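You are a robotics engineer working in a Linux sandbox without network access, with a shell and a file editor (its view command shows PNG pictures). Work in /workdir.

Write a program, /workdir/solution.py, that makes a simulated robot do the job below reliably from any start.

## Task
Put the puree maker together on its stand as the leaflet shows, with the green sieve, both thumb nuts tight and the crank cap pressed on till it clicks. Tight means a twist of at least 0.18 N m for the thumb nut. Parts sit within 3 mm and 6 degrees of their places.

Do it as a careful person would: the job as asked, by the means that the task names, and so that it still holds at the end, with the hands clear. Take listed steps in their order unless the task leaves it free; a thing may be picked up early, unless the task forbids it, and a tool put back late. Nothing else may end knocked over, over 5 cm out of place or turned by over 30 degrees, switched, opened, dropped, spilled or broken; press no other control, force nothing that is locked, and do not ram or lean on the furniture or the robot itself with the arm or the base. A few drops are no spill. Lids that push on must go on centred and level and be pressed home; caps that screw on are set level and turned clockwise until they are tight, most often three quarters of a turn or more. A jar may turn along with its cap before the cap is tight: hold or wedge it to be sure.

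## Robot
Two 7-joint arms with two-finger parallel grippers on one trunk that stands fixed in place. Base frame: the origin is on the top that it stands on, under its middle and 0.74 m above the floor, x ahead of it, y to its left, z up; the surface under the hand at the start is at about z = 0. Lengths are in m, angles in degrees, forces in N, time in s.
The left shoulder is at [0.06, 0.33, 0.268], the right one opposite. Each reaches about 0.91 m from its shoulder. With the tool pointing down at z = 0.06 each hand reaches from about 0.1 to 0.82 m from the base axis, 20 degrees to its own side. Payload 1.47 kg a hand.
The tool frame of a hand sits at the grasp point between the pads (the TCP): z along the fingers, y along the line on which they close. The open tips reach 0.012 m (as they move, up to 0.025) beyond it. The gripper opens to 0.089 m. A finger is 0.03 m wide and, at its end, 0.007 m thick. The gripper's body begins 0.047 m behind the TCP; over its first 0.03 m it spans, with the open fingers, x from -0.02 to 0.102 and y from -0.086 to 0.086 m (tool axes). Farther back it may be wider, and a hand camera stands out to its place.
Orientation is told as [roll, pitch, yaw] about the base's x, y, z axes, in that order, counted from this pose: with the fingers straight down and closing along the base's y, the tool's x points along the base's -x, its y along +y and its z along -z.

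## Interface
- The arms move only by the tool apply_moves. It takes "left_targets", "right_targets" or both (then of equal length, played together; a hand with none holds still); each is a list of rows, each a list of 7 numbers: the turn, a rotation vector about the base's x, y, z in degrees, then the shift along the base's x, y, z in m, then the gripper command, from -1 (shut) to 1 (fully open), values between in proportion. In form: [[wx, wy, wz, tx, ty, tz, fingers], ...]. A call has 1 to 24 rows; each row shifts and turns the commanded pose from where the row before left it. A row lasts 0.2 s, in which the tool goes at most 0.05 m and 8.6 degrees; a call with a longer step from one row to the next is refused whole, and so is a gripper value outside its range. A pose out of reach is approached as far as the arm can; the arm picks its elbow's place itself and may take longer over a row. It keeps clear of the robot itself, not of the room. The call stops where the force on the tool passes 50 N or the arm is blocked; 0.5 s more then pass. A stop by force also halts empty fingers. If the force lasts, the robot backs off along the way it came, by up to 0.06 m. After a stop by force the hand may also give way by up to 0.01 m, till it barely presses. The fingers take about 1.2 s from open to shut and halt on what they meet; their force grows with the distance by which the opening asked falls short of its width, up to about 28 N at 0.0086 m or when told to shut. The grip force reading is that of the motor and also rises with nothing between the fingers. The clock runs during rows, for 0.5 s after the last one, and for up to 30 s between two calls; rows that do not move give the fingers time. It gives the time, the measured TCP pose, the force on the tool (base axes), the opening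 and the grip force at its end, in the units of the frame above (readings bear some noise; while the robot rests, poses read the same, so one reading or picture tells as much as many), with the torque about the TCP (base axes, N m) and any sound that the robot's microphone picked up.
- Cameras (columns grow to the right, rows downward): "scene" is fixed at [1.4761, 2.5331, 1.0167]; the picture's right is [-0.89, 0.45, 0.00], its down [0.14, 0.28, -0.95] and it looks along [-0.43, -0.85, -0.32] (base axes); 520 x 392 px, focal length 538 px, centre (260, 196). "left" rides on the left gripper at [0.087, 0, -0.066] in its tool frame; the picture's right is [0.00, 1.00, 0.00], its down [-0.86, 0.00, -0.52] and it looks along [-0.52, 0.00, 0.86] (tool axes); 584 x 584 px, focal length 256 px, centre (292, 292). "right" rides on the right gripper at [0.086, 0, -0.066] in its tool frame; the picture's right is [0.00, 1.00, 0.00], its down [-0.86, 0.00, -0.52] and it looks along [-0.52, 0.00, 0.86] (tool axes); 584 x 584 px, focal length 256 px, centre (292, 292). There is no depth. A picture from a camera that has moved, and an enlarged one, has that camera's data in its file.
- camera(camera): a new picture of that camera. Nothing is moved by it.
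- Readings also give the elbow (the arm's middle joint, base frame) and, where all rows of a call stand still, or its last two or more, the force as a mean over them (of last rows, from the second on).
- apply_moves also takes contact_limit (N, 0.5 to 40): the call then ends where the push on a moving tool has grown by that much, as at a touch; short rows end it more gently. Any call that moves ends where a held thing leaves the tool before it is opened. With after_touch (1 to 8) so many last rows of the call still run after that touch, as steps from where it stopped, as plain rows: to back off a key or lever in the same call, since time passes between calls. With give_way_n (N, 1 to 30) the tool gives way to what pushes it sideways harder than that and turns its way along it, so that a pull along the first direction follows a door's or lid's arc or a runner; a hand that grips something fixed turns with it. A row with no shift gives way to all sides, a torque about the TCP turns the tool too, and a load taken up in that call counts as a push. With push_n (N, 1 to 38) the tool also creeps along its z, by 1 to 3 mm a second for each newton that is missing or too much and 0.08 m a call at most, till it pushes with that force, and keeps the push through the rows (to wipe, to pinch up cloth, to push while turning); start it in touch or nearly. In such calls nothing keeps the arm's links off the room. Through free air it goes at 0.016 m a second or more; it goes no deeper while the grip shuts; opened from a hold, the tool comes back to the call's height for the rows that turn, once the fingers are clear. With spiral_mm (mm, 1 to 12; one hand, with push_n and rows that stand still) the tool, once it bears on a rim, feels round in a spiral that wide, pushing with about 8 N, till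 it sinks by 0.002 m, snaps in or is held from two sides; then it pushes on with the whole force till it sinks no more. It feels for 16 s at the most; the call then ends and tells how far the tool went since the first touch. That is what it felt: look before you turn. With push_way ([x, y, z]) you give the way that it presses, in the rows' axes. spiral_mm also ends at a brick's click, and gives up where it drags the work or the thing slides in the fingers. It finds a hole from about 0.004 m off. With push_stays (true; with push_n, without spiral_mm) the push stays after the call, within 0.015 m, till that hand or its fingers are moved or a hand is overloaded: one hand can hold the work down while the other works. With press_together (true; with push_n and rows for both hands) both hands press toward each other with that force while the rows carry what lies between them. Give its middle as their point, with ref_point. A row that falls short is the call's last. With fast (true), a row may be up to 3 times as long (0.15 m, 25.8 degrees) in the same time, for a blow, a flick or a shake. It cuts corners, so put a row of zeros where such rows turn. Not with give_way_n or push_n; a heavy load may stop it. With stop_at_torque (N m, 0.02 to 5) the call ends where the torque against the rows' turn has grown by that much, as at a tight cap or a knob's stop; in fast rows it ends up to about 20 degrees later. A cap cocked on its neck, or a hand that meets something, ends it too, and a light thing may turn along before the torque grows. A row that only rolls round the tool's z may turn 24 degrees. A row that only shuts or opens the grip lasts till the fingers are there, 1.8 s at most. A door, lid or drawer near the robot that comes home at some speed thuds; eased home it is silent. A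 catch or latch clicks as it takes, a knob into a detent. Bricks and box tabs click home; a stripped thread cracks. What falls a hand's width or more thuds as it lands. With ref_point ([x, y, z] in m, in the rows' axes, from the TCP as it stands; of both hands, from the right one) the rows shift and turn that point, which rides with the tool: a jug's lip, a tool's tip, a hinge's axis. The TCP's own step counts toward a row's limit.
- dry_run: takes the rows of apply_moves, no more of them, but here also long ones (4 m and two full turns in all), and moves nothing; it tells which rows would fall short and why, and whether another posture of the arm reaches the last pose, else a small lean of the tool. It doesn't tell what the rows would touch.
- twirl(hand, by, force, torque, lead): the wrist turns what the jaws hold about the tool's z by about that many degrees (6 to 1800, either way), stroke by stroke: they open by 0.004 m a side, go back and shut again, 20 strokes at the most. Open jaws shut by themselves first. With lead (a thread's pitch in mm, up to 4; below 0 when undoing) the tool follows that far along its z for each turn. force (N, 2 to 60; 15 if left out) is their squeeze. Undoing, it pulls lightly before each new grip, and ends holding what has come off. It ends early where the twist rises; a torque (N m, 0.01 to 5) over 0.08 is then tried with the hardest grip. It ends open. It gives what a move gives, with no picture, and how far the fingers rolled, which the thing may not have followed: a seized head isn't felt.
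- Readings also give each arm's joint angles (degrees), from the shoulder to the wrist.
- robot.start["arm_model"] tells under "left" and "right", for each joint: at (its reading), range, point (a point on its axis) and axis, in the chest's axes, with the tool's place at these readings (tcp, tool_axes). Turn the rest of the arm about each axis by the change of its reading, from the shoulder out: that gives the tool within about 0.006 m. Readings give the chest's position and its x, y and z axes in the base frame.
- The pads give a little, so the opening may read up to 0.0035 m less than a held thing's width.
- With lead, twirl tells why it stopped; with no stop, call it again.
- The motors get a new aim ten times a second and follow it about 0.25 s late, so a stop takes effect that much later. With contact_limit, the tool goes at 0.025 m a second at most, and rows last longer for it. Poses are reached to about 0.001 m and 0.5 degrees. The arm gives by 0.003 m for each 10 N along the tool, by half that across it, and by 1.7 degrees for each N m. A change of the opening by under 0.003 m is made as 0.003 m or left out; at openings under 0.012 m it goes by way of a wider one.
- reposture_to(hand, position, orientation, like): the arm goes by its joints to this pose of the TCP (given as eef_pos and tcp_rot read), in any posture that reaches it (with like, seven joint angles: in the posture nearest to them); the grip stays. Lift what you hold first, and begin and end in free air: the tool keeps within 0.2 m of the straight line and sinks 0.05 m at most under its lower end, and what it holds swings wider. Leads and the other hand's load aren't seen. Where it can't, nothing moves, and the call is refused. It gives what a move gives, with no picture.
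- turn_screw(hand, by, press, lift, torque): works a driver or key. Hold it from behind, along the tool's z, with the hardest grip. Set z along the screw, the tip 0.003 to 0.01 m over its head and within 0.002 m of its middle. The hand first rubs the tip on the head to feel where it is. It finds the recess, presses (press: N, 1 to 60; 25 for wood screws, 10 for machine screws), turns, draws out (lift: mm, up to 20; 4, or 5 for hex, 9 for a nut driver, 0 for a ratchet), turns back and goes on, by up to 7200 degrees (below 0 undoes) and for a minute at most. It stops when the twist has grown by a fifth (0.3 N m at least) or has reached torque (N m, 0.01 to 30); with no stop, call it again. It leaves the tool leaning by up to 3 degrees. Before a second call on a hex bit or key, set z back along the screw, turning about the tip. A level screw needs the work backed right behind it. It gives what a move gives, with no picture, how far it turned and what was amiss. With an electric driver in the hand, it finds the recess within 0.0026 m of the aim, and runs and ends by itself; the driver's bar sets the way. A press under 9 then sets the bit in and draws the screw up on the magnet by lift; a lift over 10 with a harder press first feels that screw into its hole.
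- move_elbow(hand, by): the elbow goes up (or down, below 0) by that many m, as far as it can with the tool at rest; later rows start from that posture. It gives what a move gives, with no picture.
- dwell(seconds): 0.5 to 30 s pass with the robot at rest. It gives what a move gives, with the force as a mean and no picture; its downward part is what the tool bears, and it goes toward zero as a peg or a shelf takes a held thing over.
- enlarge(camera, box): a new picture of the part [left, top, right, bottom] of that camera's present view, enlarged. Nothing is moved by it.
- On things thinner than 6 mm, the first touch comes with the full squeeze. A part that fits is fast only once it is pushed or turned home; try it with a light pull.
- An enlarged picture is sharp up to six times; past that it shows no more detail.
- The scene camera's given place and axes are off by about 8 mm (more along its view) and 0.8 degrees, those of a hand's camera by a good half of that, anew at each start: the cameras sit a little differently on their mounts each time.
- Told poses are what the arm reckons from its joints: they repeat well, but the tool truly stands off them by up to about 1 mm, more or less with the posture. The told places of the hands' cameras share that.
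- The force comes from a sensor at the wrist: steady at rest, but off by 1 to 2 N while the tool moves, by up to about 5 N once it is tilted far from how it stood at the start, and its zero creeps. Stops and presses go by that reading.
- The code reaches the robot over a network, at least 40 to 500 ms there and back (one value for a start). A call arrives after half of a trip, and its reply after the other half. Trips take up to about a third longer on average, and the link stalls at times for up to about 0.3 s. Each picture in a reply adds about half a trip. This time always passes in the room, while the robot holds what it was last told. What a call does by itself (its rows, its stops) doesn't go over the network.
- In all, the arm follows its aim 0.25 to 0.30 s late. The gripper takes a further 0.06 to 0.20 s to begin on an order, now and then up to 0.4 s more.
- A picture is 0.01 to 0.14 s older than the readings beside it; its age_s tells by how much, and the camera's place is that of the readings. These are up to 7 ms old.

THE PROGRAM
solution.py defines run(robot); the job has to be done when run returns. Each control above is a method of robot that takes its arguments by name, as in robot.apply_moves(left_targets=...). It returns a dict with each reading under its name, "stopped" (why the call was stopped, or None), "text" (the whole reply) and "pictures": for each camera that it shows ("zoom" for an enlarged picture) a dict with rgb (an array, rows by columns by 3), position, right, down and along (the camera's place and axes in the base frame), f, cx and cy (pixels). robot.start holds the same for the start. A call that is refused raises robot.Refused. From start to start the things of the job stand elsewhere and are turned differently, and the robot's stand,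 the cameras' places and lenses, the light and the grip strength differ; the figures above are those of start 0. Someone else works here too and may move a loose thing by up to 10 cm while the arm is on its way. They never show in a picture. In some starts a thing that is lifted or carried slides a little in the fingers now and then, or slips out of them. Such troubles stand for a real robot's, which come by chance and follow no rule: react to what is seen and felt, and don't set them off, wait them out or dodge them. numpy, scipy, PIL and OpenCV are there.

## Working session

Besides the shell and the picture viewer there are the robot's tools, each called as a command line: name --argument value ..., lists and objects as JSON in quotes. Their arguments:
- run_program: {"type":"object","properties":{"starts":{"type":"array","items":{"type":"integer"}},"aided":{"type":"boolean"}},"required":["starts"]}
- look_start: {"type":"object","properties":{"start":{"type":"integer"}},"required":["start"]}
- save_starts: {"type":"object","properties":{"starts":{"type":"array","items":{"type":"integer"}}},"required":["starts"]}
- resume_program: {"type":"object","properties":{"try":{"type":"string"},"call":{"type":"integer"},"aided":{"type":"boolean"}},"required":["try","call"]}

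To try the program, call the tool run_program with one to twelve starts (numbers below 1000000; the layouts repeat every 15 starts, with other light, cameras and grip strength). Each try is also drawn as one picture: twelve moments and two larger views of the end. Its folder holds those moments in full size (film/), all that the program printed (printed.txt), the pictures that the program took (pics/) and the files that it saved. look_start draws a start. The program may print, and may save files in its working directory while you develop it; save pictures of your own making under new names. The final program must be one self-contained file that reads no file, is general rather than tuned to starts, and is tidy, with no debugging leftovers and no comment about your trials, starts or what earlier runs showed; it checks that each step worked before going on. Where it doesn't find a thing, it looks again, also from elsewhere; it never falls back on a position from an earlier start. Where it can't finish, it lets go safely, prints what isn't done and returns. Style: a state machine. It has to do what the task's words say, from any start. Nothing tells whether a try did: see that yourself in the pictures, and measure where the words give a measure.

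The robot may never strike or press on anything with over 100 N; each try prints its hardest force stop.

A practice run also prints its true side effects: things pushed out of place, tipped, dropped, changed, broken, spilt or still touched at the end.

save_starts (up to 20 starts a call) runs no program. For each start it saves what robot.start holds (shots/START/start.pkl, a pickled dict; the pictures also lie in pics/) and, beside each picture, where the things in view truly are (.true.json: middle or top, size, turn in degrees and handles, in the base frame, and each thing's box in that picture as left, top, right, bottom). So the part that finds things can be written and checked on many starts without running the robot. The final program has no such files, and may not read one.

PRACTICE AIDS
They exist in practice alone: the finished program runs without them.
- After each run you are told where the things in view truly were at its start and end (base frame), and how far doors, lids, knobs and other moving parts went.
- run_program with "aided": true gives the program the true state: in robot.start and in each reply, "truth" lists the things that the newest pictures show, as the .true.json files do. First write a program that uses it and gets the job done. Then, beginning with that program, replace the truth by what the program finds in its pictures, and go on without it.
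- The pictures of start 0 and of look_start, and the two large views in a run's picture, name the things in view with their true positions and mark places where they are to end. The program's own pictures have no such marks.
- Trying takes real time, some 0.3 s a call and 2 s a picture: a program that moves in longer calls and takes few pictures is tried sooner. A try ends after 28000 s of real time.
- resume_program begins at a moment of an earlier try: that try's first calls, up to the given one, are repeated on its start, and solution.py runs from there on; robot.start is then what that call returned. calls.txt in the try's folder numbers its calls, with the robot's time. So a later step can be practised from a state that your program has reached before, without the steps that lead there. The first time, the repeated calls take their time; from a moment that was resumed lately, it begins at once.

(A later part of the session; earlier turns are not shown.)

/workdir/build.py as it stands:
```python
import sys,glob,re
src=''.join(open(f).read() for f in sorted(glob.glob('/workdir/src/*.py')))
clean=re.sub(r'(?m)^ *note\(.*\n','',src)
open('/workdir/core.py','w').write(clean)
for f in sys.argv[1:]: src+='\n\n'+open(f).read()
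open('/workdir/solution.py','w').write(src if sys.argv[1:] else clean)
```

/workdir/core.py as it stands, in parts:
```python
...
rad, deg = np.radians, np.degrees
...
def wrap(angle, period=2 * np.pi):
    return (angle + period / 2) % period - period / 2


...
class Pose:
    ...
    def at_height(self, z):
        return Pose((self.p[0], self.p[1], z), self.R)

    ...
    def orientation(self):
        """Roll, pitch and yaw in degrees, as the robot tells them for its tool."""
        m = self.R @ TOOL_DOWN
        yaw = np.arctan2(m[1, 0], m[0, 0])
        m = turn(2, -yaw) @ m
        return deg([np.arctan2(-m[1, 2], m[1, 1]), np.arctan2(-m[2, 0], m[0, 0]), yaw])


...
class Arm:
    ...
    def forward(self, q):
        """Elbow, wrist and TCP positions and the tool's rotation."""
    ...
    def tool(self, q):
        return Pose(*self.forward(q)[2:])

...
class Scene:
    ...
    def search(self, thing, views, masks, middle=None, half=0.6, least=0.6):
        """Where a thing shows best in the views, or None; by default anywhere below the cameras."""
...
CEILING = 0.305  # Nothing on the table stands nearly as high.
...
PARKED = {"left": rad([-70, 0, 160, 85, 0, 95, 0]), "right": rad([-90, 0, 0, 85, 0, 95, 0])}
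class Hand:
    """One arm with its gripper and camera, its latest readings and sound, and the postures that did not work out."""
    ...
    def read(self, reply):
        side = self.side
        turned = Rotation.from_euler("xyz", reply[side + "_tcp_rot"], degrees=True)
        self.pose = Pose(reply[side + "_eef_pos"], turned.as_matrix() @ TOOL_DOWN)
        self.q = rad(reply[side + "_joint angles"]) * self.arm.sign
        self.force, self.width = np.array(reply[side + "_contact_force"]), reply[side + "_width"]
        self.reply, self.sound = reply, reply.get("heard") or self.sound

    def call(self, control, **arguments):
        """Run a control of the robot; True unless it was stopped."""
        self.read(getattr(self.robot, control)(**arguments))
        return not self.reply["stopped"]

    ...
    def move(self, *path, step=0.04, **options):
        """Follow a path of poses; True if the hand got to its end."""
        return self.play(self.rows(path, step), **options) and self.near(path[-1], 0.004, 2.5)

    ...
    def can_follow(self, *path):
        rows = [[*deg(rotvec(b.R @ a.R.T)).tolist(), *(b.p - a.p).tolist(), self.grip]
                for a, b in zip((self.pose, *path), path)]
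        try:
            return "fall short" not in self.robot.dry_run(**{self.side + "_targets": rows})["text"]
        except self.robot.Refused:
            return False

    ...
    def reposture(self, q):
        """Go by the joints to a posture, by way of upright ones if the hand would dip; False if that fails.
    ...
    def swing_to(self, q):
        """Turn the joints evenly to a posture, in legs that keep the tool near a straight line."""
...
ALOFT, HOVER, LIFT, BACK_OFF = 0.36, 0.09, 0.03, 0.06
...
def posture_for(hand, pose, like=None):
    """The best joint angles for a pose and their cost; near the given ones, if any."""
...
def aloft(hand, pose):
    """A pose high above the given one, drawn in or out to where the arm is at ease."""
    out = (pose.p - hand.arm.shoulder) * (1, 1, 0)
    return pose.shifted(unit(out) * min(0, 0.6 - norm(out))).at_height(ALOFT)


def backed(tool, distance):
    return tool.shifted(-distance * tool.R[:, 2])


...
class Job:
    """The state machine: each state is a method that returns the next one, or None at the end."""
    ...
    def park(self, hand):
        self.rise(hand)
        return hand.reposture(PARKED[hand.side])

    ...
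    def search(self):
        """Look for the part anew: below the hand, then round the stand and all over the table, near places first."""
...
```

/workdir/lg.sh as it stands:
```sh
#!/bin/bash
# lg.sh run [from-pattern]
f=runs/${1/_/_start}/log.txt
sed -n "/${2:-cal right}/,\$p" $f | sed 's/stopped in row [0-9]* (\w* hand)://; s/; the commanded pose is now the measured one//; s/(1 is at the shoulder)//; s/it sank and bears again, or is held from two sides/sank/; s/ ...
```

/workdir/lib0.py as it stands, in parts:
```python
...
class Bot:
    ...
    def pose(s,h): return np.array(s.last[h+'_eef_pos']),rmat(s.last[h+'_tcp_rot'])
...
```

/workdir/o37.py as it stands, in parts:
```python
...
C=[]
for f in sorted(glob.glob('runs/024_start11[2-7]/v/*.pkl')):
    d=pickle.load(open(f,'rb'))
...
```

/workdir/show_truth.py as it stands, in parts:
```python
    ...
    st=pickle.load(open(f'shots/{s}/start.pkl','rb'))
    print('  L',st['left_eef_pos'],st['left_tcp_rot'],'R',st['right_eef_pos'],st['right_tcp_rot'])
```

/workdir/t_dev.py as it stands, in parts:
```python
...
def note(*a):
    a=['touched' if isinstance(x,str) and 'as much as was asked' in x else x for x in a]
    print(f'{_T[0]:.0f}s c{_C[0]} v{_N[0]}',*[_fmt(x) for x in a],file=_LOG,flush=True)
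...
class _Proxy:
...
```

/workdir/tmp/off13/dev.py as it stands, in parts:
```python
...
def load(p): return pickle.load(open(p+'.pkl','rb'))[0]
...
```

```bash
cd /workdir && for r in 049_276 049_291; do echo == $r; ./lg.sh $r "GREEN SIEVE\|HOPPER" 230 | grep -v "held\|hover\|down\|touch\|SPIRAL" | sed -n '/check/,$p' | head -90; done
```

```text
== 049_276
261s c134 v38   check [-0.01 -0.05 0.15] [0.01 0.08 -0.16] 0.79
265s c136 v38    REP left [-56 27 19 64 -36 100 20] to [-36 65 -121 90 61 117 10]
267s c137 v38      -> left reposture_to [-47 13 -50 74 -18 98 15] [-0.0377 -0.16 0.44] asked [-46 13 -51 75 -18 98 15] [1.00 1.1 -0.70]
267s c138 v38 REFUSED reposture_to it found no way there; nothing moved
267s c139 v38    * dry left hand would fall short: row 4, 5, 6, 7, 8 (row 4: the arm would meet the robot's body; short by 0.019 m and 2.0 degrees; another posture of the arm reaches 
267s c139 v38   BY ROWS False [-11.0 13.0 71.0 -11.0 -18.0 3.0 5.0]
267s c139 v38    REP -> False
267s c139 v38    REP left [-47 13 -50 74 -18 98 15] to [-70 0 160 85 0 95 0]
271s c140 v38      -> left reposture_to [-52 9 17 78 -12 97 10] [0.43 0.0008 0.40] asked [-54 9 20 78 -12 97 10] [0.20 0.20 0.00]
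274s c141 v38      -> left reposture_to [-64 4 91 82 -5 96 4] [0.49 0.51 0.44] asked [-62 4 90 81 -6 96 5] [-0.20 0.10 0.30]
277s c142 v38      -> left reposture_to [-40 0 130 85 0 95 0] [0.0612 0.79 0.42] asked [-70 0 160 85 0 95 0] [0.10 -0.10 0.00]
277s c142 v38    REP -> True
277s c142 v38    REP left [-40 0 130 85 0 95 0] to [-36 65 -121 90 61 117 10]
281s c143 v38      -> left reposture_to [-46 0 53 86 0 95 3] [0.52 0.39 0.42] asked [-38 0 46 85 0 95 3] [0.20 -0.30 0.20]
284s c144 v38      -> left reposture_to [-78 0 4 85 0 95 7] [0.19 -0.12 0.42] asked [-37 0 -37 85 0 95 7] [0.10 0.00 0.10]
290s c145 v38      -> left reposture_to [-35 0 -121 85 0 95 10] [-0.36 0.14 0.42] asked [-36 0 -121 85 0 95 10] [0.10 -0.20 0.40]
290s c146 v38 REFUSED reposture_to it found no way there; nothing moved
290s c147 v38    * dry left hand would fall short: row 3, 4, 5, 6, 7, 8 (row 3: the arm would meet the robot's body; short by 0.021 m and 1.0 degrees; another posture of the arm reach
290s c147 v38   BY ROWS False [0.00 -65.0 -1.00 -5.0 -61.0 -22.0 -0.00]
290s c147 v38    REP -> False
290s c147 v38   shun pick
290s c147 v38    REP left [-35 0 -121 85 0 95 10] to [-36 65 -121 90 61 117 -125]
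290s c148 v38 REFUSED reposture_to it found no way there; nothing moved
290s c149 v38    * dry left hand would fall short: row 3, 4, 5, 6, 7, 8 (row 3: the arm would meet the robot's body; short by 0.02 m and 6.0 degrees; another posture of the arm reache
290s c149 v38   BY ROWS False [0.00 -65.0 -1.00 -5.0 -61.0 -22.0 135.0]
290s c149 v38    REP -> False
290s c149 v38    REP left [-35 0 -121 85 0 95 10] to [-70 0 160 85 0 95 0]
294s c150 v38    * reposture_to stopped (left hand): the arm was blocked (arm near the robot's body) {}
294s c150 v38      -> left reposture_to [-54 -25 -56 75 -21 114 -11] [-0.22 0.0729 0.53] asked [-47 0 -27 85 0 95 7] [-0.80 0.40 -0.60]
294s c150 v38    REP -> False
294s c150 v38   shun pick
294s c150 v38    REP left [-54 -25 -56 75 -21 114 -11] to [-45 77 -131 89 73 130 155]
302s c151 v38      -> left reposture_to [-42 73 -128 90 69 126 156] [0.0056 -0.14 0.36] asked [-45 77 -131 89 73 130 155] [-0.10 -0.10 0.20]
302s c151 v38    REP -> True
303s c153 v39 GREEN SIEVE left cost 7.5  0 [-24 82 -88 121 84 84 155] [-54 28 -13 102 8 51 140] ()
324s c165 v42      -> left apply_moves [-13 85 -109 90 85 109 105] [0.30 -0.19 0.18] asked  [-0.10 0.00 -0.10]
324s c165 v42   carried True 0.0300 [41 57 -97 -11 77 58 -35]
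331s c171 v44   check [-1.1 -2.2 -0.95] [1.1 -0.85 -0.0000] 0.63
334s c173 v44    REP left [-25 66 -115 62 77 122 113] to [-43 30 -10 55 5 96 90]
336s c174 v44      -> left reposture_to [-24 32 -115 74 37 107 114] [-0.0196 -0.12 0.51] asked [-25 33 -115 74 38 108 113] [0.30 -0.30 0.50]
340s c175 v44      -> left reposture_to [-30 0 -110 85 0 95 112] [-0.30 0.0356 0.42] asked [-25 0 -115 85 0 95 113] [0.10 -0.20 -0.10]
340s c176 v44 REFUSED reposture_to it found no way there; nothing moved
340s c177 v44    * dry left hand would fall short: row 2, 3, 4, 5, 6, 7, 8 (row 2: the arm would meet the robot's body; short by 0.018 m and 2.0 degrees; another posture of the arm re
340s c177 v44   BY ROWS False [6.0 -15.0 -50.0 15.0 -2.0 -0.00 11.0]
340s c177 v44    REP -> False
340s c177 v44    REP left [-30 0 -110 85 0 95 112] to [-70 0 160 85 0 95 0]
340s c178 v44 REFUSED reposture_to it found no way there; nothing moved
340s c179 v44    * dry left hand would fall short: row 2, 3, 4, 5, 6, 7, 8 (row 2: the arm would meet the robot's body; short by 0.058 m and 11.0 degrees; another posture of the arm r
340s c179 v44   BY ROWS False [13.0 0.00 -90.0 0.00 0.00 -0.00 37.0]
340s c179 v44    REP -> False
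340s c179 v44   shun pick
340s c179 v44    REP left [-30 0 -110 85 0 95 112] to [-43 30 -10 55 5 96 -135]
340s c180 v44 REFUSED reposture_to it found no way there; nothing moved
340s c181 v44    * dry left hand would fall short: row 2, 3, 4, 5, 6, 7, 8 (row 2: the arm would meet the robot's body; short by 0.018 m and 7.0 degrees; another posture of the arm re
340s c181 v44   BY ROWS False [6.0 -15.0 -50.0 15.0 -2.0 -0.00 124.0]
340s c181 v44    REP -> False
340s c181 v44    REP left [-30 0 -110 85 0 95 112] to [-70 0 160 85 0 95 0]
340s c182 v44 REFUSED reposture_to it found no way there; nothing moved
340s c183 v44    * dry left hand would fall short: row 2, 3, 4, 5, 6, 7, 8 (row 2: the arm would meet the robot's body; short by 0.058 m and 11.0 degrees; another posture of the arm r
340s c183 v44   BY ROWS False [13.0 0.00 -90.0 0.00 0.00 -0.00 37.0]
340s c183 v44    REP -> False
340s c183 v44   shun pick
340s c183 v44    REP left [-30 0 -110 85 0 95 112] to [-70 0 160 85 0 95 0]
349s c184 v44      -> left reposture_to [-36 0 -28 85 0 95 75] [0.26 -0.0859 0.42] asked [-44 0 -20 85 0 95 75] [-0.10 -0.10 0.10]
352s c185 v44      -> left reposture_to [3 0 10 85 0 95 38] [0.51 0.44 0.42] asked [-57 0 70 85 0 95 37] [-0.10 -0.20 0.10]
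356s c186 v44      -> left reposture_to [42 0 48 85 0 95 0] [0.0601 0.79 0.42] asked [-70 0 160 85 0 95 0] [0.00 0.00 0.20]
356s c186 v44    REP -> True
356s c186 v44    REP right [-79 0 -11 85 0 95 0] to [20 15 4 75 -4 103 -15]
359s c187 v44      -> right reposture_to [-30 8 -2 80 -2 99 -8] [0.46 -0.60 0.39] asked [-29 7 -4 80 -2 99 -8] [0.10 0.20 0.30]
362s c188 v44      -> right reposture_to [20 15 5 75 -5 103 -15] [0.51 -0.15 0.36] asked [20 15 4 75 -4 103 -15] [-0.10 -0.20 0.00]
362s c188 v44    REP -> True
365s c190 v45 PADDLE right cost 1.7  13 [27 22 -5 115 -2 55 -15] [29 -22 -5 153 8 59 35] ()
385s c202 v48      -> right apply_moves [19 -26 4 146 10 71 33] [0.31 -0.19 0.19] asked  [0.30 0.00 -0.20]
385s c202 v48   carried True 0.03 [-10 -5 9 -6 3 12 -2]
392s c208 v50   check [-1.3 1.5 0.50] [0.39 0.07 -0.06] 0.53
395s c210 v50    REP right [17 -26 4 119 9 98 35] to [-90 0 0 85 0 95 0]
398s c211 v50      -> right reposture_to [-35 -13 1 102 4 96 18] [0.38 -0.53 0.40] asked [-36 -13 2 102 4 97 18] [0.30 0.60 0.50]
401s c212 v50      -> right reposture_to [-81 0 -9 85 0 95 0] [0.0607 -0.79 0.42] asked [-90 0 0 85 0 95 0] [0.20 -0.30 0.80]
401s c212 v50    REP -> True
401s c212 v50 end
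== 049_291
207s c116 v34   check [-1.4 -0.18 1.1] [0.05 0.10 -0.02] 0.78
210s c118 v34    REP left [-54 26 16 64 -34 100 18] to [-36 65 -120 90 61 117 -65]
212s c119 v34      -> left reposture_to [-46 13 -51 75 -17 97 -23] [-0.0417 -0.16 0.44] asked [-45 13 -52 75 -17 97 -23] [1.5 -0.70 -0.20]
212s c120 v34 REFUSED reposture_to it found no way there; nothing moved
212s c121 v34    * dry left hand would fall short: row 4, 5, 6, 7, 8 (row 4: the arm would meet the robot's body; short by 0.019 m and 1.0 degrees; another posture of the arm reaches 
212s c121 v34   BY ROWS False [-10.0 13.0 69.0 -10.0 -17.0 2.0 42.0]
212s c121 v34    REP -> False
212s c121 v34    REP left [-46 13 -51 75 -17 97 -23] to [-70 0 160 85 0 95 0]
216s c122 v34      -> left reposture_to [-52 8 16 78 -11 96 -16] [0.43 -0.0003 0.40] asked [-54 9 19 78 -11 97 -16] [0.20 0.10 -0.20]
219s c123 v34      -> left reposture_to [-63 4 90 82 -5 96 -8] [0.49 0.51 0.44] asked [-62 4 90 82 -6 96 -8] [0.20 0.60 0.20]
222s c124 v34      -> left reposture_to [-38 0 127 85 0 95 0] [0.0607 0.79 0.42] asked [-70 0 160 85 0 95 0] [0.40 0.40 -0.10]
222s c124 v34    REP -> True
222s c124 v34    REP left [-38 0 127 85 0 95 0] to [-36 65 -120 90 61 117 -65]
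225s c125 v34      -> left reposture_to [-49 0 56 85 0 95 -22] [0.52 0.39 0.42] asked [-37 0 45 85 0 95 -22] [0.20 0.60 -0.10]
229s c126 v34      -> left reposture_to [-81 0 7 85 0 95 -43] [0.19 -0.12 0.42] asked [-37 0 -38 85 0 95 -43] [0.10 0.40 -0.10]
229s c127 v34 REFUSED reposture_to it found no way there; nothing moved
229s c128 v34    * dry left hand would fall short: row 4, 5, 6, 7, 8 (row 4: the arm would meet the robot's body; short by 0.039 m and 4.0 degrees; another posture of the arm reaches 
229s c128 v34   BY ROWS False [-45.0 0.00 127.0 -0.00 0.00 0.00 22.0]
229s c128 v34    REP -> False
229s c128 v34   shun pick
229s c128 v34    REP left [-81 0 7 85 0 95 -43] to [-36 65 -120 90 61 117 100]
229s c129 v34 REFUSED reposture_to it found no way there; nothing moved
229s c130 v34    * dry left hand would fall short: row 8 (row 8: the arm would meet the robot's body; short by 0.038 m and 13.0 degrees; no clear posture reaches the last pose from he
229s c130 v34   BY ROWS False [-22.0 0.00 64.0 -0.00 0.00 0.00 -72.0]
229s c130 v34    REP -> False
229s c130 v34    REP left [-81 0 7 85 0 95 -43] to [-70 0 160 85 0 95 0]
233s c131 v34      -> left reposture_to [-33 0 40 85 0 95 -22] [0.52 0.39 0.42] asked [-76 0 83 85 0 95 -22] [0.50 0.50 0.00]
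237s c132 v34      -> left reposture_to [45 0 46 85 0 95 0] [0.0599 0.79 0.42] asked [-70 0 160 85 0 95 0] [0.20 0.40 -0.10]
237s c132 v34    REP -> True
237s c132 v34    REP left [45 0 46 85 0 95 0] to [-36 65 -120 90 61 117 100]
240s c133 v34      -> left reposture_to [4 0 5 85 0 95 34] [0.52 0.39 0.42] asked [18 0 -10 85 0 95 33] [0.00 0.20 -0.10]
243s c134 v34      -> left reposture_to [-38 0 -37 85 0 95 67] [0.19 -0.12 0.42] asked [-9 0 -65 85 0 95 67] [0.20 0.00 -0.10]
248s c135 v34      -> left reposture_to [-43 -1 -113 85 -1 95 101] [-0.36 0.15 0.42] asked [-36 0 -120 85 0 95 100] [-0.10 0.30 -0.40]
251s c136 v34      -> left reposture_to [-35 64 -119 90 60 116 101] [0.0035 -0.14 0.36] asked [-36 65 -120 90 61 117 100] [-0.20 0.20 -0.40]
251s c136 v34    REP -> True
252s c138 v35 GREEN SIEVE left cost 6.2  0 [-25 81 -87 121 84 83 95] [-66 27 1 102 0 51 100] ()
269s c150 v38   carried True 0.03 [55 49 -101 -11 77 49 -40]
274s c156 v40   check [0.66 -1.0 -0.25] [1.5 1.1 0.0000] 0.64
278s c158 v40    REP left [-23 60 -107 64 68 116 68] to [-43 30 -10 55 5 96 30]
278s c159 v40 REFUSED reposture_to it found no way there; nothing moved
278s c160 v40    * dry left hand would fall short: row 6, 7, 8 (row 6: the arm would meet the robot's body; short by 0.009 m and 0.0 degrees; another posture of the arm reaches the la
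278s c160 v40   BY ROWS False [0.00 60.0 0.00 -21.0 68.0 22.0 0.00]
278s c160 v40    REP -> False
278s c160 v40    REP left [-23 60 -107 64 68 116 68] to [-70 0 160 85 0 95 0]
278s c161 v40 REFUSED reposture_to it found no way there; nothing moved
278s c162 v40    * dry left hand would fall short: row 6, 7, 8 (row 6: the arm would meet the robot's body; short by 0.009 m and 0.0 degrees; another posture of the arm reaches the la
278s c162 v40   BY ROWS False [0.00 60.0 0.00 -21.0 68.0 22.0 0.00]
278s c162 v40    REP -> False
278s c162 v40   shun pick
278s c162 v40    REP left [-23 60 -107 64 68 116 68] to [-56 30 11 55 -6 96 -145]
278s c163 v40 REFUSED reposture_to it found no way there; nothing moved
278s c164 v40    * dry left hand would fall short: row 6, 7, 8 (row 6: the arm would meet the robot's body; short by 0.009 m and 0.0 degrees; another posture of the arm reaches the la
278s c164 v40   BY ROWS False [0.00 60.0 0.00 -21.0 68.0 22.0 0.00]
278s c164 v40    REP -> False
278s c164 v40    REP left [-23 60 -107 64 68 116 68] to [-70 0 160 85 0 95 0]
278s c165 v40 REFUSED reposture_to it found no way there; nothing moved
278s c166 v40    * dry left hand would fall short: row 6, 7, 8 (row 6: the arm would meet the robot's body; short by 0.009 m and 0.0 degrees; another posture of the arm reaches the la
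278s c166 v40   BY ROWS False [0.00 60.0 0.00 -21.0 68.0 22.0 0.00]
278s c166 v40    REP -> False
278s c166 v40   shun pick
278s c166 v40    REP left [-23 60 -107 64 68 116 68] to [-70 0 160 85 0 95 0]
278s c167 v40 REFUSED reposture_to it found no way there; nothing moved
278s c168 v40    * dry left hand would fall short: row 6, 7, 8 (row 6: the arm would meet the robot's body; short by 0.009 m and 0.0 degrees; another posture of the arm reaches the la
278s c168 v40   BY ROWS False [0.00 60.0 0.00 -21.0 68.0 22.0 0.00]
278s c168 v40    REP -> False
278s c168 v40    REP right [-82 0 -8 85 0 95 0] to [-22 -4 41 99 3 84 -155]
285s c169 v40      -> right reposture_to [-50 -2 15 92 1 90 -78] [0.44 -0.59 0.40] asked [-52 -2 17 92 1 90 -78] [-0.20 -0.20 0.10]
285s c170 v40 REFUSED reposture_to it found no way there; nothing moved
292s c172 v40      -> right apply_moves [108 -16 -76 98 -16 87 -140] [0.49 -0.17 0.36] asked  [-0.20 -0.20 0.20]
292s c172 v40   BY ROWS True [130.0 -13.0 -117.0 -1.00 -18.0 2.0 15.0]
292s c172 v40    REP -> True
295s c174 v41 PADDLE right cost 1.7  0 [-4 15 25 130 -11 37 -145] [30 -32 1 162 0 50 -90] ()
295s c176 v41    * dry right hand would fall short: row 10, 11, 12, 13, 14, 15, 16, 17, 18, 19 (row 10: the arm would meet the other arm; short by 0.016 m and 4.0 degrees; no clear po
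295s c177 v41    * dry right hand would fall short: row 10, 11, 12, 13, 14, 15, 16, 17, 18, 19 (row 10: the arm would meet the other arm; short by 0.016 m and 7.0 degrees; no clear po
295s c193 v41   shun place
295s c193 v41    REP right [108 -16 -76 98 -16 87 -140] to [31 15 -13 75 2 103 -5]
295s c194 v41 REFUSED reposture_to it found no way there; nothing moved
306s c196 v41      -> right apply_moves [150 -38 -97 72 -33 113 21] [0.52 -0.16 0.36] asked  [0.10 -0.40 0.00]
306s c196 v41   BY ROWS True [119.0 -53.0 -84.0 -3.0 -35.0 9.0 26.0]
306s c196 v41    REP -> True
307s c198 v42 PADDLE right cost 1.8  13 [28 22 -8 115 3 56 -5] [35 -25 -13 155 6 57 50] ()
307s c200 v42    * dry right hand would fall short: row 14, 15, 16, 17, 18, 19 (row 14: the arm would meet the other arm; short by 0.008 m and 2.0 degrees; no clear posture reaches th
307s c201 v42    * dry right hand would fall short: row 14, 15, 16, 17, 18, 19 (row 14: the arm would meet the other arm; short by 0.009 m and 4.0 degrees; no clear posture reaches th
307s c217 v42   shun place
307s c217 v42    REP right [150 -38 -97 72 -33 113 21] to [-6 -17 18 115 14 72 -45]
314s c218 v42      -> right reposture_to [68 -26 -38 93 -8 92 -14] [0.44 -0.20 0.50] asked [72 -27 -39 93 -9 92 -12] [-0.40 -0.40 0.00]
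314s c219 v42 REFUSED reposture_to it found no way there; nothing moved
317s c221 v42   BY ROWS True [82.0 -10.0 -66.0 -0.00 -29.0 0.00 24.0]
317s c221 v42    REP -> True
318s c223 v43 PADDLE right cost 2.6  13 [-4 10 23 141 11 20 -45] [-2 -25 36 151 9 61 145] ()
```

```bash
cd /workdir && cat > o81.py <<'EOF'
import glob,re,numpy as np,collections
rows=[]
for f in sorted(glob.glob('runs/0[2-4]*_start*/log.txt')):
    L=open(f).read().split('\n')
    idx=[i for i,l in enumerate(L) if re.search(r' v\d+ [A-Z ]+ (left|right) cost',l)]
    for k,i in enumerate(idx):
        l=L[i]; qs=re.findall(r'\[((?:-?\d+ ){6}-?\d+)\]',l)
        if len(qs)<2: continue
        qs=np.radians([[int(x) for x in q.split()] for q in qs[:2]])
        sw=np.abs(np.sin(qs[:,1])*np.sin(qs[:,2])).max()
        before='\n'.join(L[idx[k-1]+1 if k else 0:i]); after='\n'.join(L[i+1:idx[k+1] if k+1<len(idx) else None])
        rows.append((sw,f[5:17],l[:130],before.count('REFUSED reposture')+after.count('REFUSED reposture'),after.count('BY ROWS False')+before.count('BY ROWS False'),after.count('shun')))
print(len(rows))
for lo,hi in zip([0,.2,.3,.4,.5,.6,.7,.8,.9],[.2,.3,.4,.5,.6,.7,.8,.9,1.1]):
    r=[x for x in rows if lo<=x[0]<hi]
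    print(lo,hi,len(r),'refused',sum(x[3]>0 for x in r),'stuck',sum(x[4]>0 for x in r),'shun',sum(x[5]>0 for x in r))
for x in sorted(rows,reverse=True)[:30]: print(round(x[0],2),*x[1:])
EOF
python3 o81.py; ./lg.sh 049_291 "c223" 200 | grep -v "dry\|held\|hover\|down\|touch" | head -60
```

```text
2478
0 0.2 1941 refused 127 stuck 83 shun 230
0.2 0.3 98 refused 20 stuck 12 shun 40
0.3 0.4 111 refused 8 stuck 3 shun 23
0.4 0.5 76 refused 10 stuck 7 shun 8
0.5 0.6 37 refused 1 stuck 1 shun 3
0.6 0.7 49 refused 2 stuck 1 shun 4
0.7 0.8 15 refused 6 stuck 3 shun 1
0.8 0.9 54 refused 12 stuck 3 shun 6
0.9 1.1 97 refused 29 stuck 25 shun 28
0.99 049_start276 303s c153 v39 GREEN SIEVE left cost 7.5  0 [-24 82 -88 121 84 84 155] [-54 28 -13 102 8 51 140] () 7 7 2
0.99 049_start291 252s c138 v35 GREEN SIEVE left cost 6.2  0 [-25 81 -87 121 84 83 95] [-66 27 1 102 0 51 100] () 9 8 2
0.98 027_start146 499s c341 v75 BRIDGE BAR left cost 6.0  0 [-38 -80 -84 178 -84 80 -40] [-28 -29 5 159 3 50 -70] () 0 0 0
0.98 039_start233 2465s c1170 v185 CRANK CAP left cost 44.4 FALLEN 0.00 0.00 lean 30.0 0.0230 [0.32 -0.0400 0.00] [119 -78 88 170 62 98 -50] [-54 38 4 4 3
0.98 039_start233 2354s c1126 v185 CRANK CAP left cost 39.4 FALLEN 0.00 0.00 lean 30.0 0.0230 [0.32 -0.0400 0.00] [119 -78 88 170 62 98 -50] [-54 38 2 2 2
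0.98 039_start233 2245s c1082 v185 CRANK CAP left cost 34.4 FALLEN 0.00 0.00 lean 30.0 0.0230 [0.32 -0.0400 0.00] [119 -78 88 170 62 98 -50] [-54 38 4 4 2
0.98 039_start233 2134s c1037 v185 CRANK CAP left cost 29.4 FALLEN 0.00 0.00 lean 30.0 0.0230 [0.32 -0.0400 0.00] [119 -78 88 170 62 98 -50] [-54 38 2 2 2
0.98 039_start233 2024s c993 v185 CRANK CAP left cost 24.4 FALLEN 0.00 0.00 lean 30.0 0.0230 [0.32 -0.0400 0.00] [119 -78 88 170 62 98 -50] [-54 38  2 2 2
0.98 039_start233 1961s c970 v185 CRANK CAP left cost 19.4 FALLEN 0.00 0.00 lean 30.0 0.0230 [0.32 -0.0400 0.00] [119 -78 88 170 62 98 -50] [-54 38  2 2 2
0.97 039_start227 590s c335 v65 CRANK CAP left cost 21.1 aside 24 [-122 -78 -83 174 -64 94 50] [-78 8 4 144 7 52 10] () 2 2 1
0.97 039_start227 541s c306 v63 CRANK CAP left cost 16.1 aside 24 [-122 -78 -83 174 -64 94 50] [-78 8 4 144 7 52 10] () 2 2 1
0.97 041_start244 426s c388 v61 SECOND THUMB NUT right cost 13.4 aside 30 [-15 -80 80 178 80 81 105] [-10 -6 -3 162 -1 24 100] () 0 0 1
0.97 039_start231 269s c227 v33 CRANK CAP right cost 24.5 aside 0 [-20 21 4 126 -2 33 -105] [144 -77 -83 167 100 -79 -155] () 0 0 1
0.97 039_start231 245s c183 v31 CRANK CAP right cost 20.8 aside 0 [-20 21 4 126 -2 33 30] [144 -77 -83 167 100 -79 70] () 0 0 1
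0.97 039_start231 232s c161 v30 CRANK CAP right cost 20.7 aside 0 [-20 21 4 126 -2 33 -75] [144 -77 -83 167 100 -79 -80] () 0 0 1
0.97 044_start262 375s c275 v50 FIRST THUMB NUT right cost 12.2 aside 30 [74 -78 -81 175 -80 79 -20] [-1 6 -3 147 1 27 -20] () 0 0 0
0.96 024_start116 433s c222 v49 BRIDGE BAR left cost 5.1  0 [-146 -76 84 175 83 77 60] [-27 -29 4 159 3 50 110] () 1 0 0
0.96 041_start242 433s c241 v64 CRANK CAP left cost 13.4 aside 30 [-82 -79 79 178 79 80 40] [-69 17 -1 131 1 32 50] () 0 0 0
0.96 039_start229 144s c79 v21 FIRST THUMB NUT right cost 7.6 aside 24 [44 -75 -86 175 -61 80 -105] [73 -22 -57 165 -10 50 -145] () 0 0 0
0.96 039_start228 430s c247 v58 SECOND THUMB NUT left cost 17.2 aside 0 [-51 -76 83 175 82 76 45] [-50 10 0 143 0 27 40] () 0 0 0
0.96 041_start248 610s c412 v74 SECOND THUMB NUT left cost 16.8 aside 30 [-123 -79 78 180 78 79 80] [-56 34 -3 103 2 43 75] () 0 0 0
0.96 039_start231 258s c205 v32 CRANK CAP right cost 21.3 aside 0 [-20 21 3 126 -2 33 -75] [88 -79 -78 178 -78 79 -35] () 0 0 1
0.96 039_start231 222s c140 v29 CRANK CAP right cost 16.3 aside 0 [-20 21 4 126 -2 33 -75] [88 -79 -78 178 -78 79 -35] () 0 0 1
0.96 039_start231 213s c119 v28 CRANK CAP right cost 11.3 aside 0 [-20 21 4 126 -2 33 -75] [88 -79 -78 178 -78 79 -35] () 0 0 1
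0.96 039_start231 203s c98 v27 CRANK CAP right cost 6.4 aside 0 [-21 21 4 127 -2 33 -75] [88 -79 -78 178 -78 79 -35] () 0 0 1
0.96 024_start116 408s c212 v48 BRIDGE BAR left cost 6.9  0 [21 75 -97 177 82 75 45] [-35 -33 0 161 0 52 100] () 5 0 1
0.96 039_start233 1884s c938 v185 CRANK CAP left cost 20.1 aside 24 [129 -76 81 176 63 93 -45] [-55 33 3 104 -5 67 -5] () 0 0 1
0.96 039_start227 599s c340 v66 CRANK CAP left cost 24.6 aside 24 [118 -76 81 174 64 95 -40] [-64 8 -3 143 -3 53 -5] () 2 2 2
0.96 039_start227 550s c311 v64 CRANK CAP left cost 19.6 aside 24 [118 -76 81 174 64 95 -40] [-64 8 -3 143 -3 53 -5] () 2 2 2
0.96 039_start227 498s c282 v62 CRANK CAP left cost 14.6 aside 24 [118 -76 81 174 64 95 -40] [-5 30 -15 111 -13 56 -40] () 4 4 2
318s c223 v43 PADDLE right cost 2.6  13 [-4 10 23 141 11 20 -45] [-2 -25 36 151 9 61 145] ()
318s c242 v43   shun place
318s c242 v43    REP right [76 -27 -48 114 -15 72 -21] to [-32 4 45 91 9 91 -115]
325s c243 v43      -> right reposture_to [-29 4 42 91 9 91 -115] [0.51 -0.19 0.36] asked [-32 4 45 91 9 91 -115] [-0.10 -0.50 0.20]
325s c243 v43    REP -> True
326s c245 v44 PADDLE right cost 3.0  13 [-3 18 19 125 9 44 -120] [85 -33 -55 149 -24 66 -145] ()
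326s c264 v44   shun place
326s c264 v44    REP right [-29 4 42 91 9 91 -115] to [-90 0 0 85 0 95 0]
333s c265 v44      -> right reposture_to [-50 2 11 88 5 93 -58] [0.44 -0.60 0.39] asked [-59 2 21 88 4 93 -58] [0.00 -0.20 0.20]
335s c266 v44      -> right reposture_to [-72 0 -18 85 0 95 0] [0.0598 -0.79 0.42] asked [-90 0 0 85 0 95 0] [-0.40 -0.40 0.00]
335s c266 v44    REP -> True
335s c266 v44    REP left [-23 60 -107 64 68 116 68] to [-40 6 -5 96 -10 56 25]
335s c267 v44 REFUSED reposture_to it found no way there; nothing moved
335s c268 v44   BY ROWS False [0.00 60.0 0.00 -21.0 68.0 22.0 0.00]
335s c268 v44    REP -> False
335s c268 v44    REP left [-23 60 -107 64 68 116 68] to [-70 0 160 85 0 95 0]
335s c269 v44 REFUSED reposture_to it found no way there; nothing moved
335s c270 v44   BY ROWS False [0.00 60.0 0.00 -21.0 68.0 22.0 0.00]
335s c270 v44    REP -> False
335s c270 v44   shun pick
335s c270 v44    REP left [-23 60 -107 64 68 116 68] to [-40 6 -5 96 -10 56 -155]
335s c271 v44 REFUSED reposture_to it found no way there; nothing moved
335s c272 v44   BY ROWS False [0.00 60.0 0.00 -21.0 68.0 22.0 0.00]
335s c272 v44    REP -> False
335s c272 v44    REP left [-23 60 -107 64 68 116 68] to [-70 0 160 85 0 95 0]
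335s c273 v44 REFUSED reposture_to it found no way there; nothing moved
335s c274 v44   BY ROWS False [0.00 60.0 0.00 -21.0 68.0 22.0 0.00]
335s c274 v44    REP -> False
335s c274 v44   shun pick
335s c274 v44    REP left [-23 60 -107 64 68 116 68] to [-44 30 -10 55 5 96 135]
335s c275 v44 REFUSED reposture_to it found no way there; nothing moved
335s c276 v44   BY ROWS False [0.00 60.0 0.00 -21.0 68.0 22.0 0.00]
335s c276 v44    REP -> False
335s c276 v44    REP left [-23 60 -107 64 68 116 68] to [-70 0 160 85 0 95 0]
335s c277 v44 REFUSED reposture_to it found no way there; nothing moved
335s c278 v44   BY ROWS False [0.00 60.0 0.00 -21.0 68.0 22.0 0.00]
335s c278 v44    REP -> False
335s c278 v44   shun pick
335s c278 v44    REP left [-23 60 -107 64 68 116 68] to [-70 0 160 85 0 95 0]
335s c279 v44 REFUSED reposture_to it found no way there; nothing moved
335s c280 v44   BY ROWS False [0.00 60.0 0.00 -21.0 68.0 22.0 0.00]
335s c280 v44    REP -> False
335s c280 v44    REP right [-72 0 -18 85 0 95 0] to [7 -9 4 107 13 79 -75]
342s c281 v44      -> right reposture_to [-32 -5 -8 96 7 87 -37] [0.43 -0.60 0.39] asked [-32 -5 -7 96 7 87 -37] [-0.30 -0.10 0.50]
345s c282 v44      -> right reposture_to [6 -9 4 107 14 79 -75] [0.49 -0.20 0.36] asked [7 -9 4 107 13 79 -75] [-0.10 -0.10 0.20]
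345s c282 v44    REP -> True
346s c284 v45 PADDLE right cost 4.2  13 [-9 12 25 135 14 29 -80] [56 -52 -32 172 -35 46 25] ()
346s c303 v45   shun place
346s c303 v45    REP right [6 -9 4 107 14 79 -75] to [42 -11 -11 109 -14 77 -110]
346s c304 v45 REFUSED reposture_to it found no way there; nothing moved
346s c305 v45   BY ROWS False [-35.0 2.0 16.0 -2.0 28.0 1.00 35.0]
346s c305 v45    REP -> False
346s c305 v45    REP right [6 -9 4 107 14 79 -75] to [-90 0 0 85 0 95 0]
353s c306 v45      -> right reposture_to [-40 -5 0 96 7 87 -38] [0.43 -0.60 0.39] asked [-42 -5 2 96 7 87 -38] [-0.50 0.20 0.50]
355s c307 v45      -> right reposture_to [-63 0 -27 85 0 95 0] [0.0576 -0.79 0.42] asked [-90 0 0 85 0 95 0] [-0.20 -0.30 0.30]
355s c307 v45    REP -> True
355s c307 v45    REP right [-63 0 -27 85 0 95 0] to [42 -11 -11 109 -14 77 -110]
357s c308 v45      -> right reposture_to [-14 -5 -16 97 -7 86 -55] [0.44 -0.58 0.39] asked [-11 -5 -19 97 -7 86 -55] [-0.50 -0.40 0.30]
357s c309 v45 REFUSED reposture_to it found no way there; nothing moved
357s c310 v45   BY ROWS False [-56.0 6.0 -5.0 -12.0 8.0 9.0 55.0]
```

```bash
cd /workdir && cat > o82.py <<'EOF'
import glob,re,numpy as np,random
rows=set()
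for f in sorted(glob.glob('runs/0[2-4]*_start*/log.txt')):
    if f<'runs/024': continue
    for l in open(f):
        m=re.search(r' v\d+ [A-Z ]+ (left|right) cost ([\d.]+)',l)
        qs=re.findall(r'\[((?:-?\d+ ){6}-?\d+)\]',l)
        if m and len(qs)>=2 and float(m[2])<14: rows.add((m[1],*[tuple(int(x) for x in q.split()) for q in qs[:2]]))
rows=sorted(rows); random.seed(1); random.shuffle(rows)
sw=lambda r:max(abs(np.sin(np.radians(q[1]))*np.sin(np.radians(q[2]))) for q in r[1:])
seen=set(); out=[]
for r in rows:
    k=(r[0],*np.round(np.array(r[1][:3])/25),*np.round(np.array(r[2][:3])/40))
    if k not in seen and (sw(r)>0.45 or random.random()<0.08): seen.add(k); out.append(r)
out=[('left',(-25,81,-87,121,84,83,95),(-66,27,1,102,0,51,100)),('left',(-24,82,-88,121,84,84,155),(-54,28,-13,102,8,51,140))]+out
print(len(rows),len(out),sum(sw(r)>.45 for r in out))
open('tmp/items.txt','w').write('ITEMS='+repr(out[:70])+'\n')
EOF
python3 o82.py; cat > t_route.py <<'EOF'
def upright_az(arm,q):
    out=arm.forward(q)[1]-arm.shoulder
    return np.array([q[0],0,q[2]+wrap(np.arctan2(out[1],out[0])-q[0]-q[2]),rad(85),0,rad(95),q[6]])
def new_rep(self,q):
    def lowest(vias):
        stops = [self.q, *vias, q]
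        return min(level, *(self.arm.lowest(np.linspace(a, b, 25)) for a, b in zip(stops, stops[1:])))
    level = min(CEILING, self.arm.lowest(np.array([self.q, q])))
    for _ in range(5):
        here,there=upright_az(self.arm,self.q),upright_az(self.arm,q)
        for vias in sorted([[],[there],[here],[here,there]],key=lowest,reverse=True):
            note('    try',len(vias),lowest(vias),deg(self.q).round().astype(int),deg([*vias,q][0]).round().astype(int))
            if lowest(vias)>level-0.015 and self.swing_to([*vias,q][0]): break
        else: return False
        if not vias: return True
    return False
old_rep=Hand.reposture
def run(robot):
    job=_JOB[0]=Job(_Proxy(robot))
    variant=int(round(robot.start['right_eef_pos'][0]*1e4))%2
    variant=VARIANT(robot)
    note('variant',variant); print('variant',variant)
    Hand.reposture=new_rep if variant else old_rep
    for h in job.hands: h.move(h.pose.at_height(0.42))
    for h in job.hands: job.park(h)
    n=dict(stage=0,park=0,elbow=0,rows=0)
    for k,(side,pick,place) in enumerate(ITEMS):
        h=job.hands[side=='right']; pick,place=rad(pick),rad(place)
        stage,cost=posture_for(h,aloft(h,backed(h.arm.tool(pick),HOVER)),pick)
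        if cost>20: continue
        t0=_T[0]
        ok=h.reposture(stage)
        note('ITEM',k,side,deg(stage).round().astype(int),'stage',ok,_T[0]-t0)
        n['stage']+=not ok
        if ok:
            end=aloft(h,h.arm.tool(place))
            tr=[h.arm.tool(q) for q in np.linspace(pick,place,7)[1:]]
            path=[aloft(h,p) for p in tr]
            if h.can_follow(*path): h.move(*path); n['rows']+=1
        t0=_T[0]; q0=deg(h.q).round().astype(int)
        ok=job.park(h)
        note('  PARK',q0,ok,_T[0]-t0)
        if not ok:
            n['park']+=1
            h.call('move_elbow',hand=side,by=0.3)
            q0=deg(h.q).round().astype(int); ok=job.park(h)
            note('  ELBOW',q0,ok)
            if not ok:
                n['elbow']+=1
                ok=new_rep(h,PARKED[side]) or old_rep(h,PARKED[side])
                note('  OTHER',ok)
                if not ok:
                    try: h.call('reposture_to',hand=side,position=h.arm.tool(PARKED[side]).p.tolist(),orientation=h.arm.tool(PARKED[side]).orientation.tolist())
                    except robot.Refused: break
    print(n,k)
EOF
python3 - <<'EOF'
import pickle,glob
for d in sorted(glob.glob('/workdir/shots/*'))[:6]:
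    s=pickle.load(open(d+'/start.pkl','rb')); print(d,s['right_eef_pos'])
EOF
```

```text
1949 223 132
/workdir/shots/0 [0.3876, 0.0587, 0.3325]
/workdir/shots/1 [0.327, -0.3301, 0.3569]
/workdir/shots/10 [0.386, 0.0671, 0.3327]
/workdir/shots/11 [0.3905, 0.0322, 0.3516]
/workdir/shots/12 [0.3609, -0.493, 0.3354]
/workdir/shots/13 [0.3753, -0.1097, 0.372]
```

```bash
cd /workdir && (cat tmp/items.txt; echo "VARIANT=lambda robot:int(robot.start['right_eef_pos'][1]<-0.2)") > t_items.py && python3 build.py t_dev.py t_items.py t_route.py
```

```text
(no output)
```

run_program --starts '[0,1]'

```text
start 0: the program ran to its end; ended at 1125 s after 488 calls; force stops 0; side effects: none; picture: runs/050_start0/film.png
truly, at the start (base frame, m): puree bowl middle [0.314, 0.38, 0.026], turned -173.0 degrees; puree hopper middle [0.495, 0.289, 0.025], turned -141.0 degrees; fine sieve middle [0.417, 0.519, 0.009], turned -38.0 degrees; puree paddle middle [0.209, 0.256, 0.044], turned 144.0 degrees; bridge bar middle [0.276, -0.131, 0.008], turned -47.0 degrees; puree crank middle [0.057, 0.093, 0.02], turned 144.0 degrees; thumb nut middle [0.299, 0.061, 0.009], turned -39.0 degrees; thumb nut middle [0.175, 0.153, 0.009], turned -40.0 degrees; crank cap middle [0.135, 0.118, 0.01], turned 51.0 degrees; leaflet middle [0.555, -0.036, 0.133], turned -141.0 degrees
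truly, at the end (base frame, m): puree bowl middle [0.314, 0.38, 0.026], turned -173.0 degrees; puree hopper middle [0.495, 0.289, 0.025], turned -141.0 degrees; fine sieve middle [0.417, 0.519, 0.009], turned -38.0 degrees; puree paddle middle [0.209, 0.256, 0.044], turned 144.0 degrees; bridge bar middle [0.276, -0.131, 0.008], turned -47.0 degrees; puree crank middle [0.057, 0.093, 0.02], turned 144.0 degrees; thumb nut middle [0.299, 0.061, 0.009], turned -39.0 degrees; thumb nut middle [0.175, 0.153, 0.009], turned -40.0 degrees; crank cap middle [0.135, 0.118, 0.01], turned 51.0 degrees
variant 0
{'stage': 5, 'park': 2, 'elbow': 0, 'rows': 65} 69

start 1: the program ran to its end; ended at 1119 s after 470 calls; force stops 0; side effects: none; picture: runs/050_start1/film.png
truly, at the start (base frame, m): puree bowl middle [0.104, -0.128, 0.026], turned 87.0 degrees; puree hopper middle [0.287, -0.029, 0.025], turned -115.0 degrees; fine sieve middle [0.223, -0.292, 0.009], turned 65.0 degrees; puree paddle middle [0.456, -0.222, 0.044], turned -158.0 degrees; bridge bar middle [0.459, -0.451, 0.008], turned -79.0 degrees; puree crank middle [0.539, -0.302, 0.02], turned -128.0 degrees; thumb nut middle [0.633, -0.351, 0.009], turned 162.0 degrees; thumb nut middle [0.445, -0.075, 0.009], turned -76.0 degrees; crank cap middle [0.395, -0.135, 0.01], turned 54.0 degrees; leaflet middle [0.503, 0.08, 0.133], turned -45.0 degrees
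truly, at the end (base frame, m): puree bowl middle [0.104, -0.128, 0.026], turned 87.0 degrees; puree hopper middle [0.287, -0.029, 0.025], turned -115.0 degrees; fine sieve middle [0.223, -0.292, 0.009], turned 65.0 degrees; puree paddle middle [0.456, -0.222, 0.044], turned -158.0 degrees; bridge bar middle [0.459, -0.451, 0.008], turned -79.0 degrees; puree crank middle [0.539, -0.302, 0.02], turned -128.0 degrees; thumb nut middle [0.633, -0.351, 0.009], turned 162.0 degrees; thumb nut middle [0.445, -0.075, 0.009], turned -76.0 degrees; crank cap middle [0.395, -0.135, 0.01], turned 54.0 degrees
variant 1
{'stage': 5, 'park': 0, 'elbow': 0, 'rows': 64} 69
```

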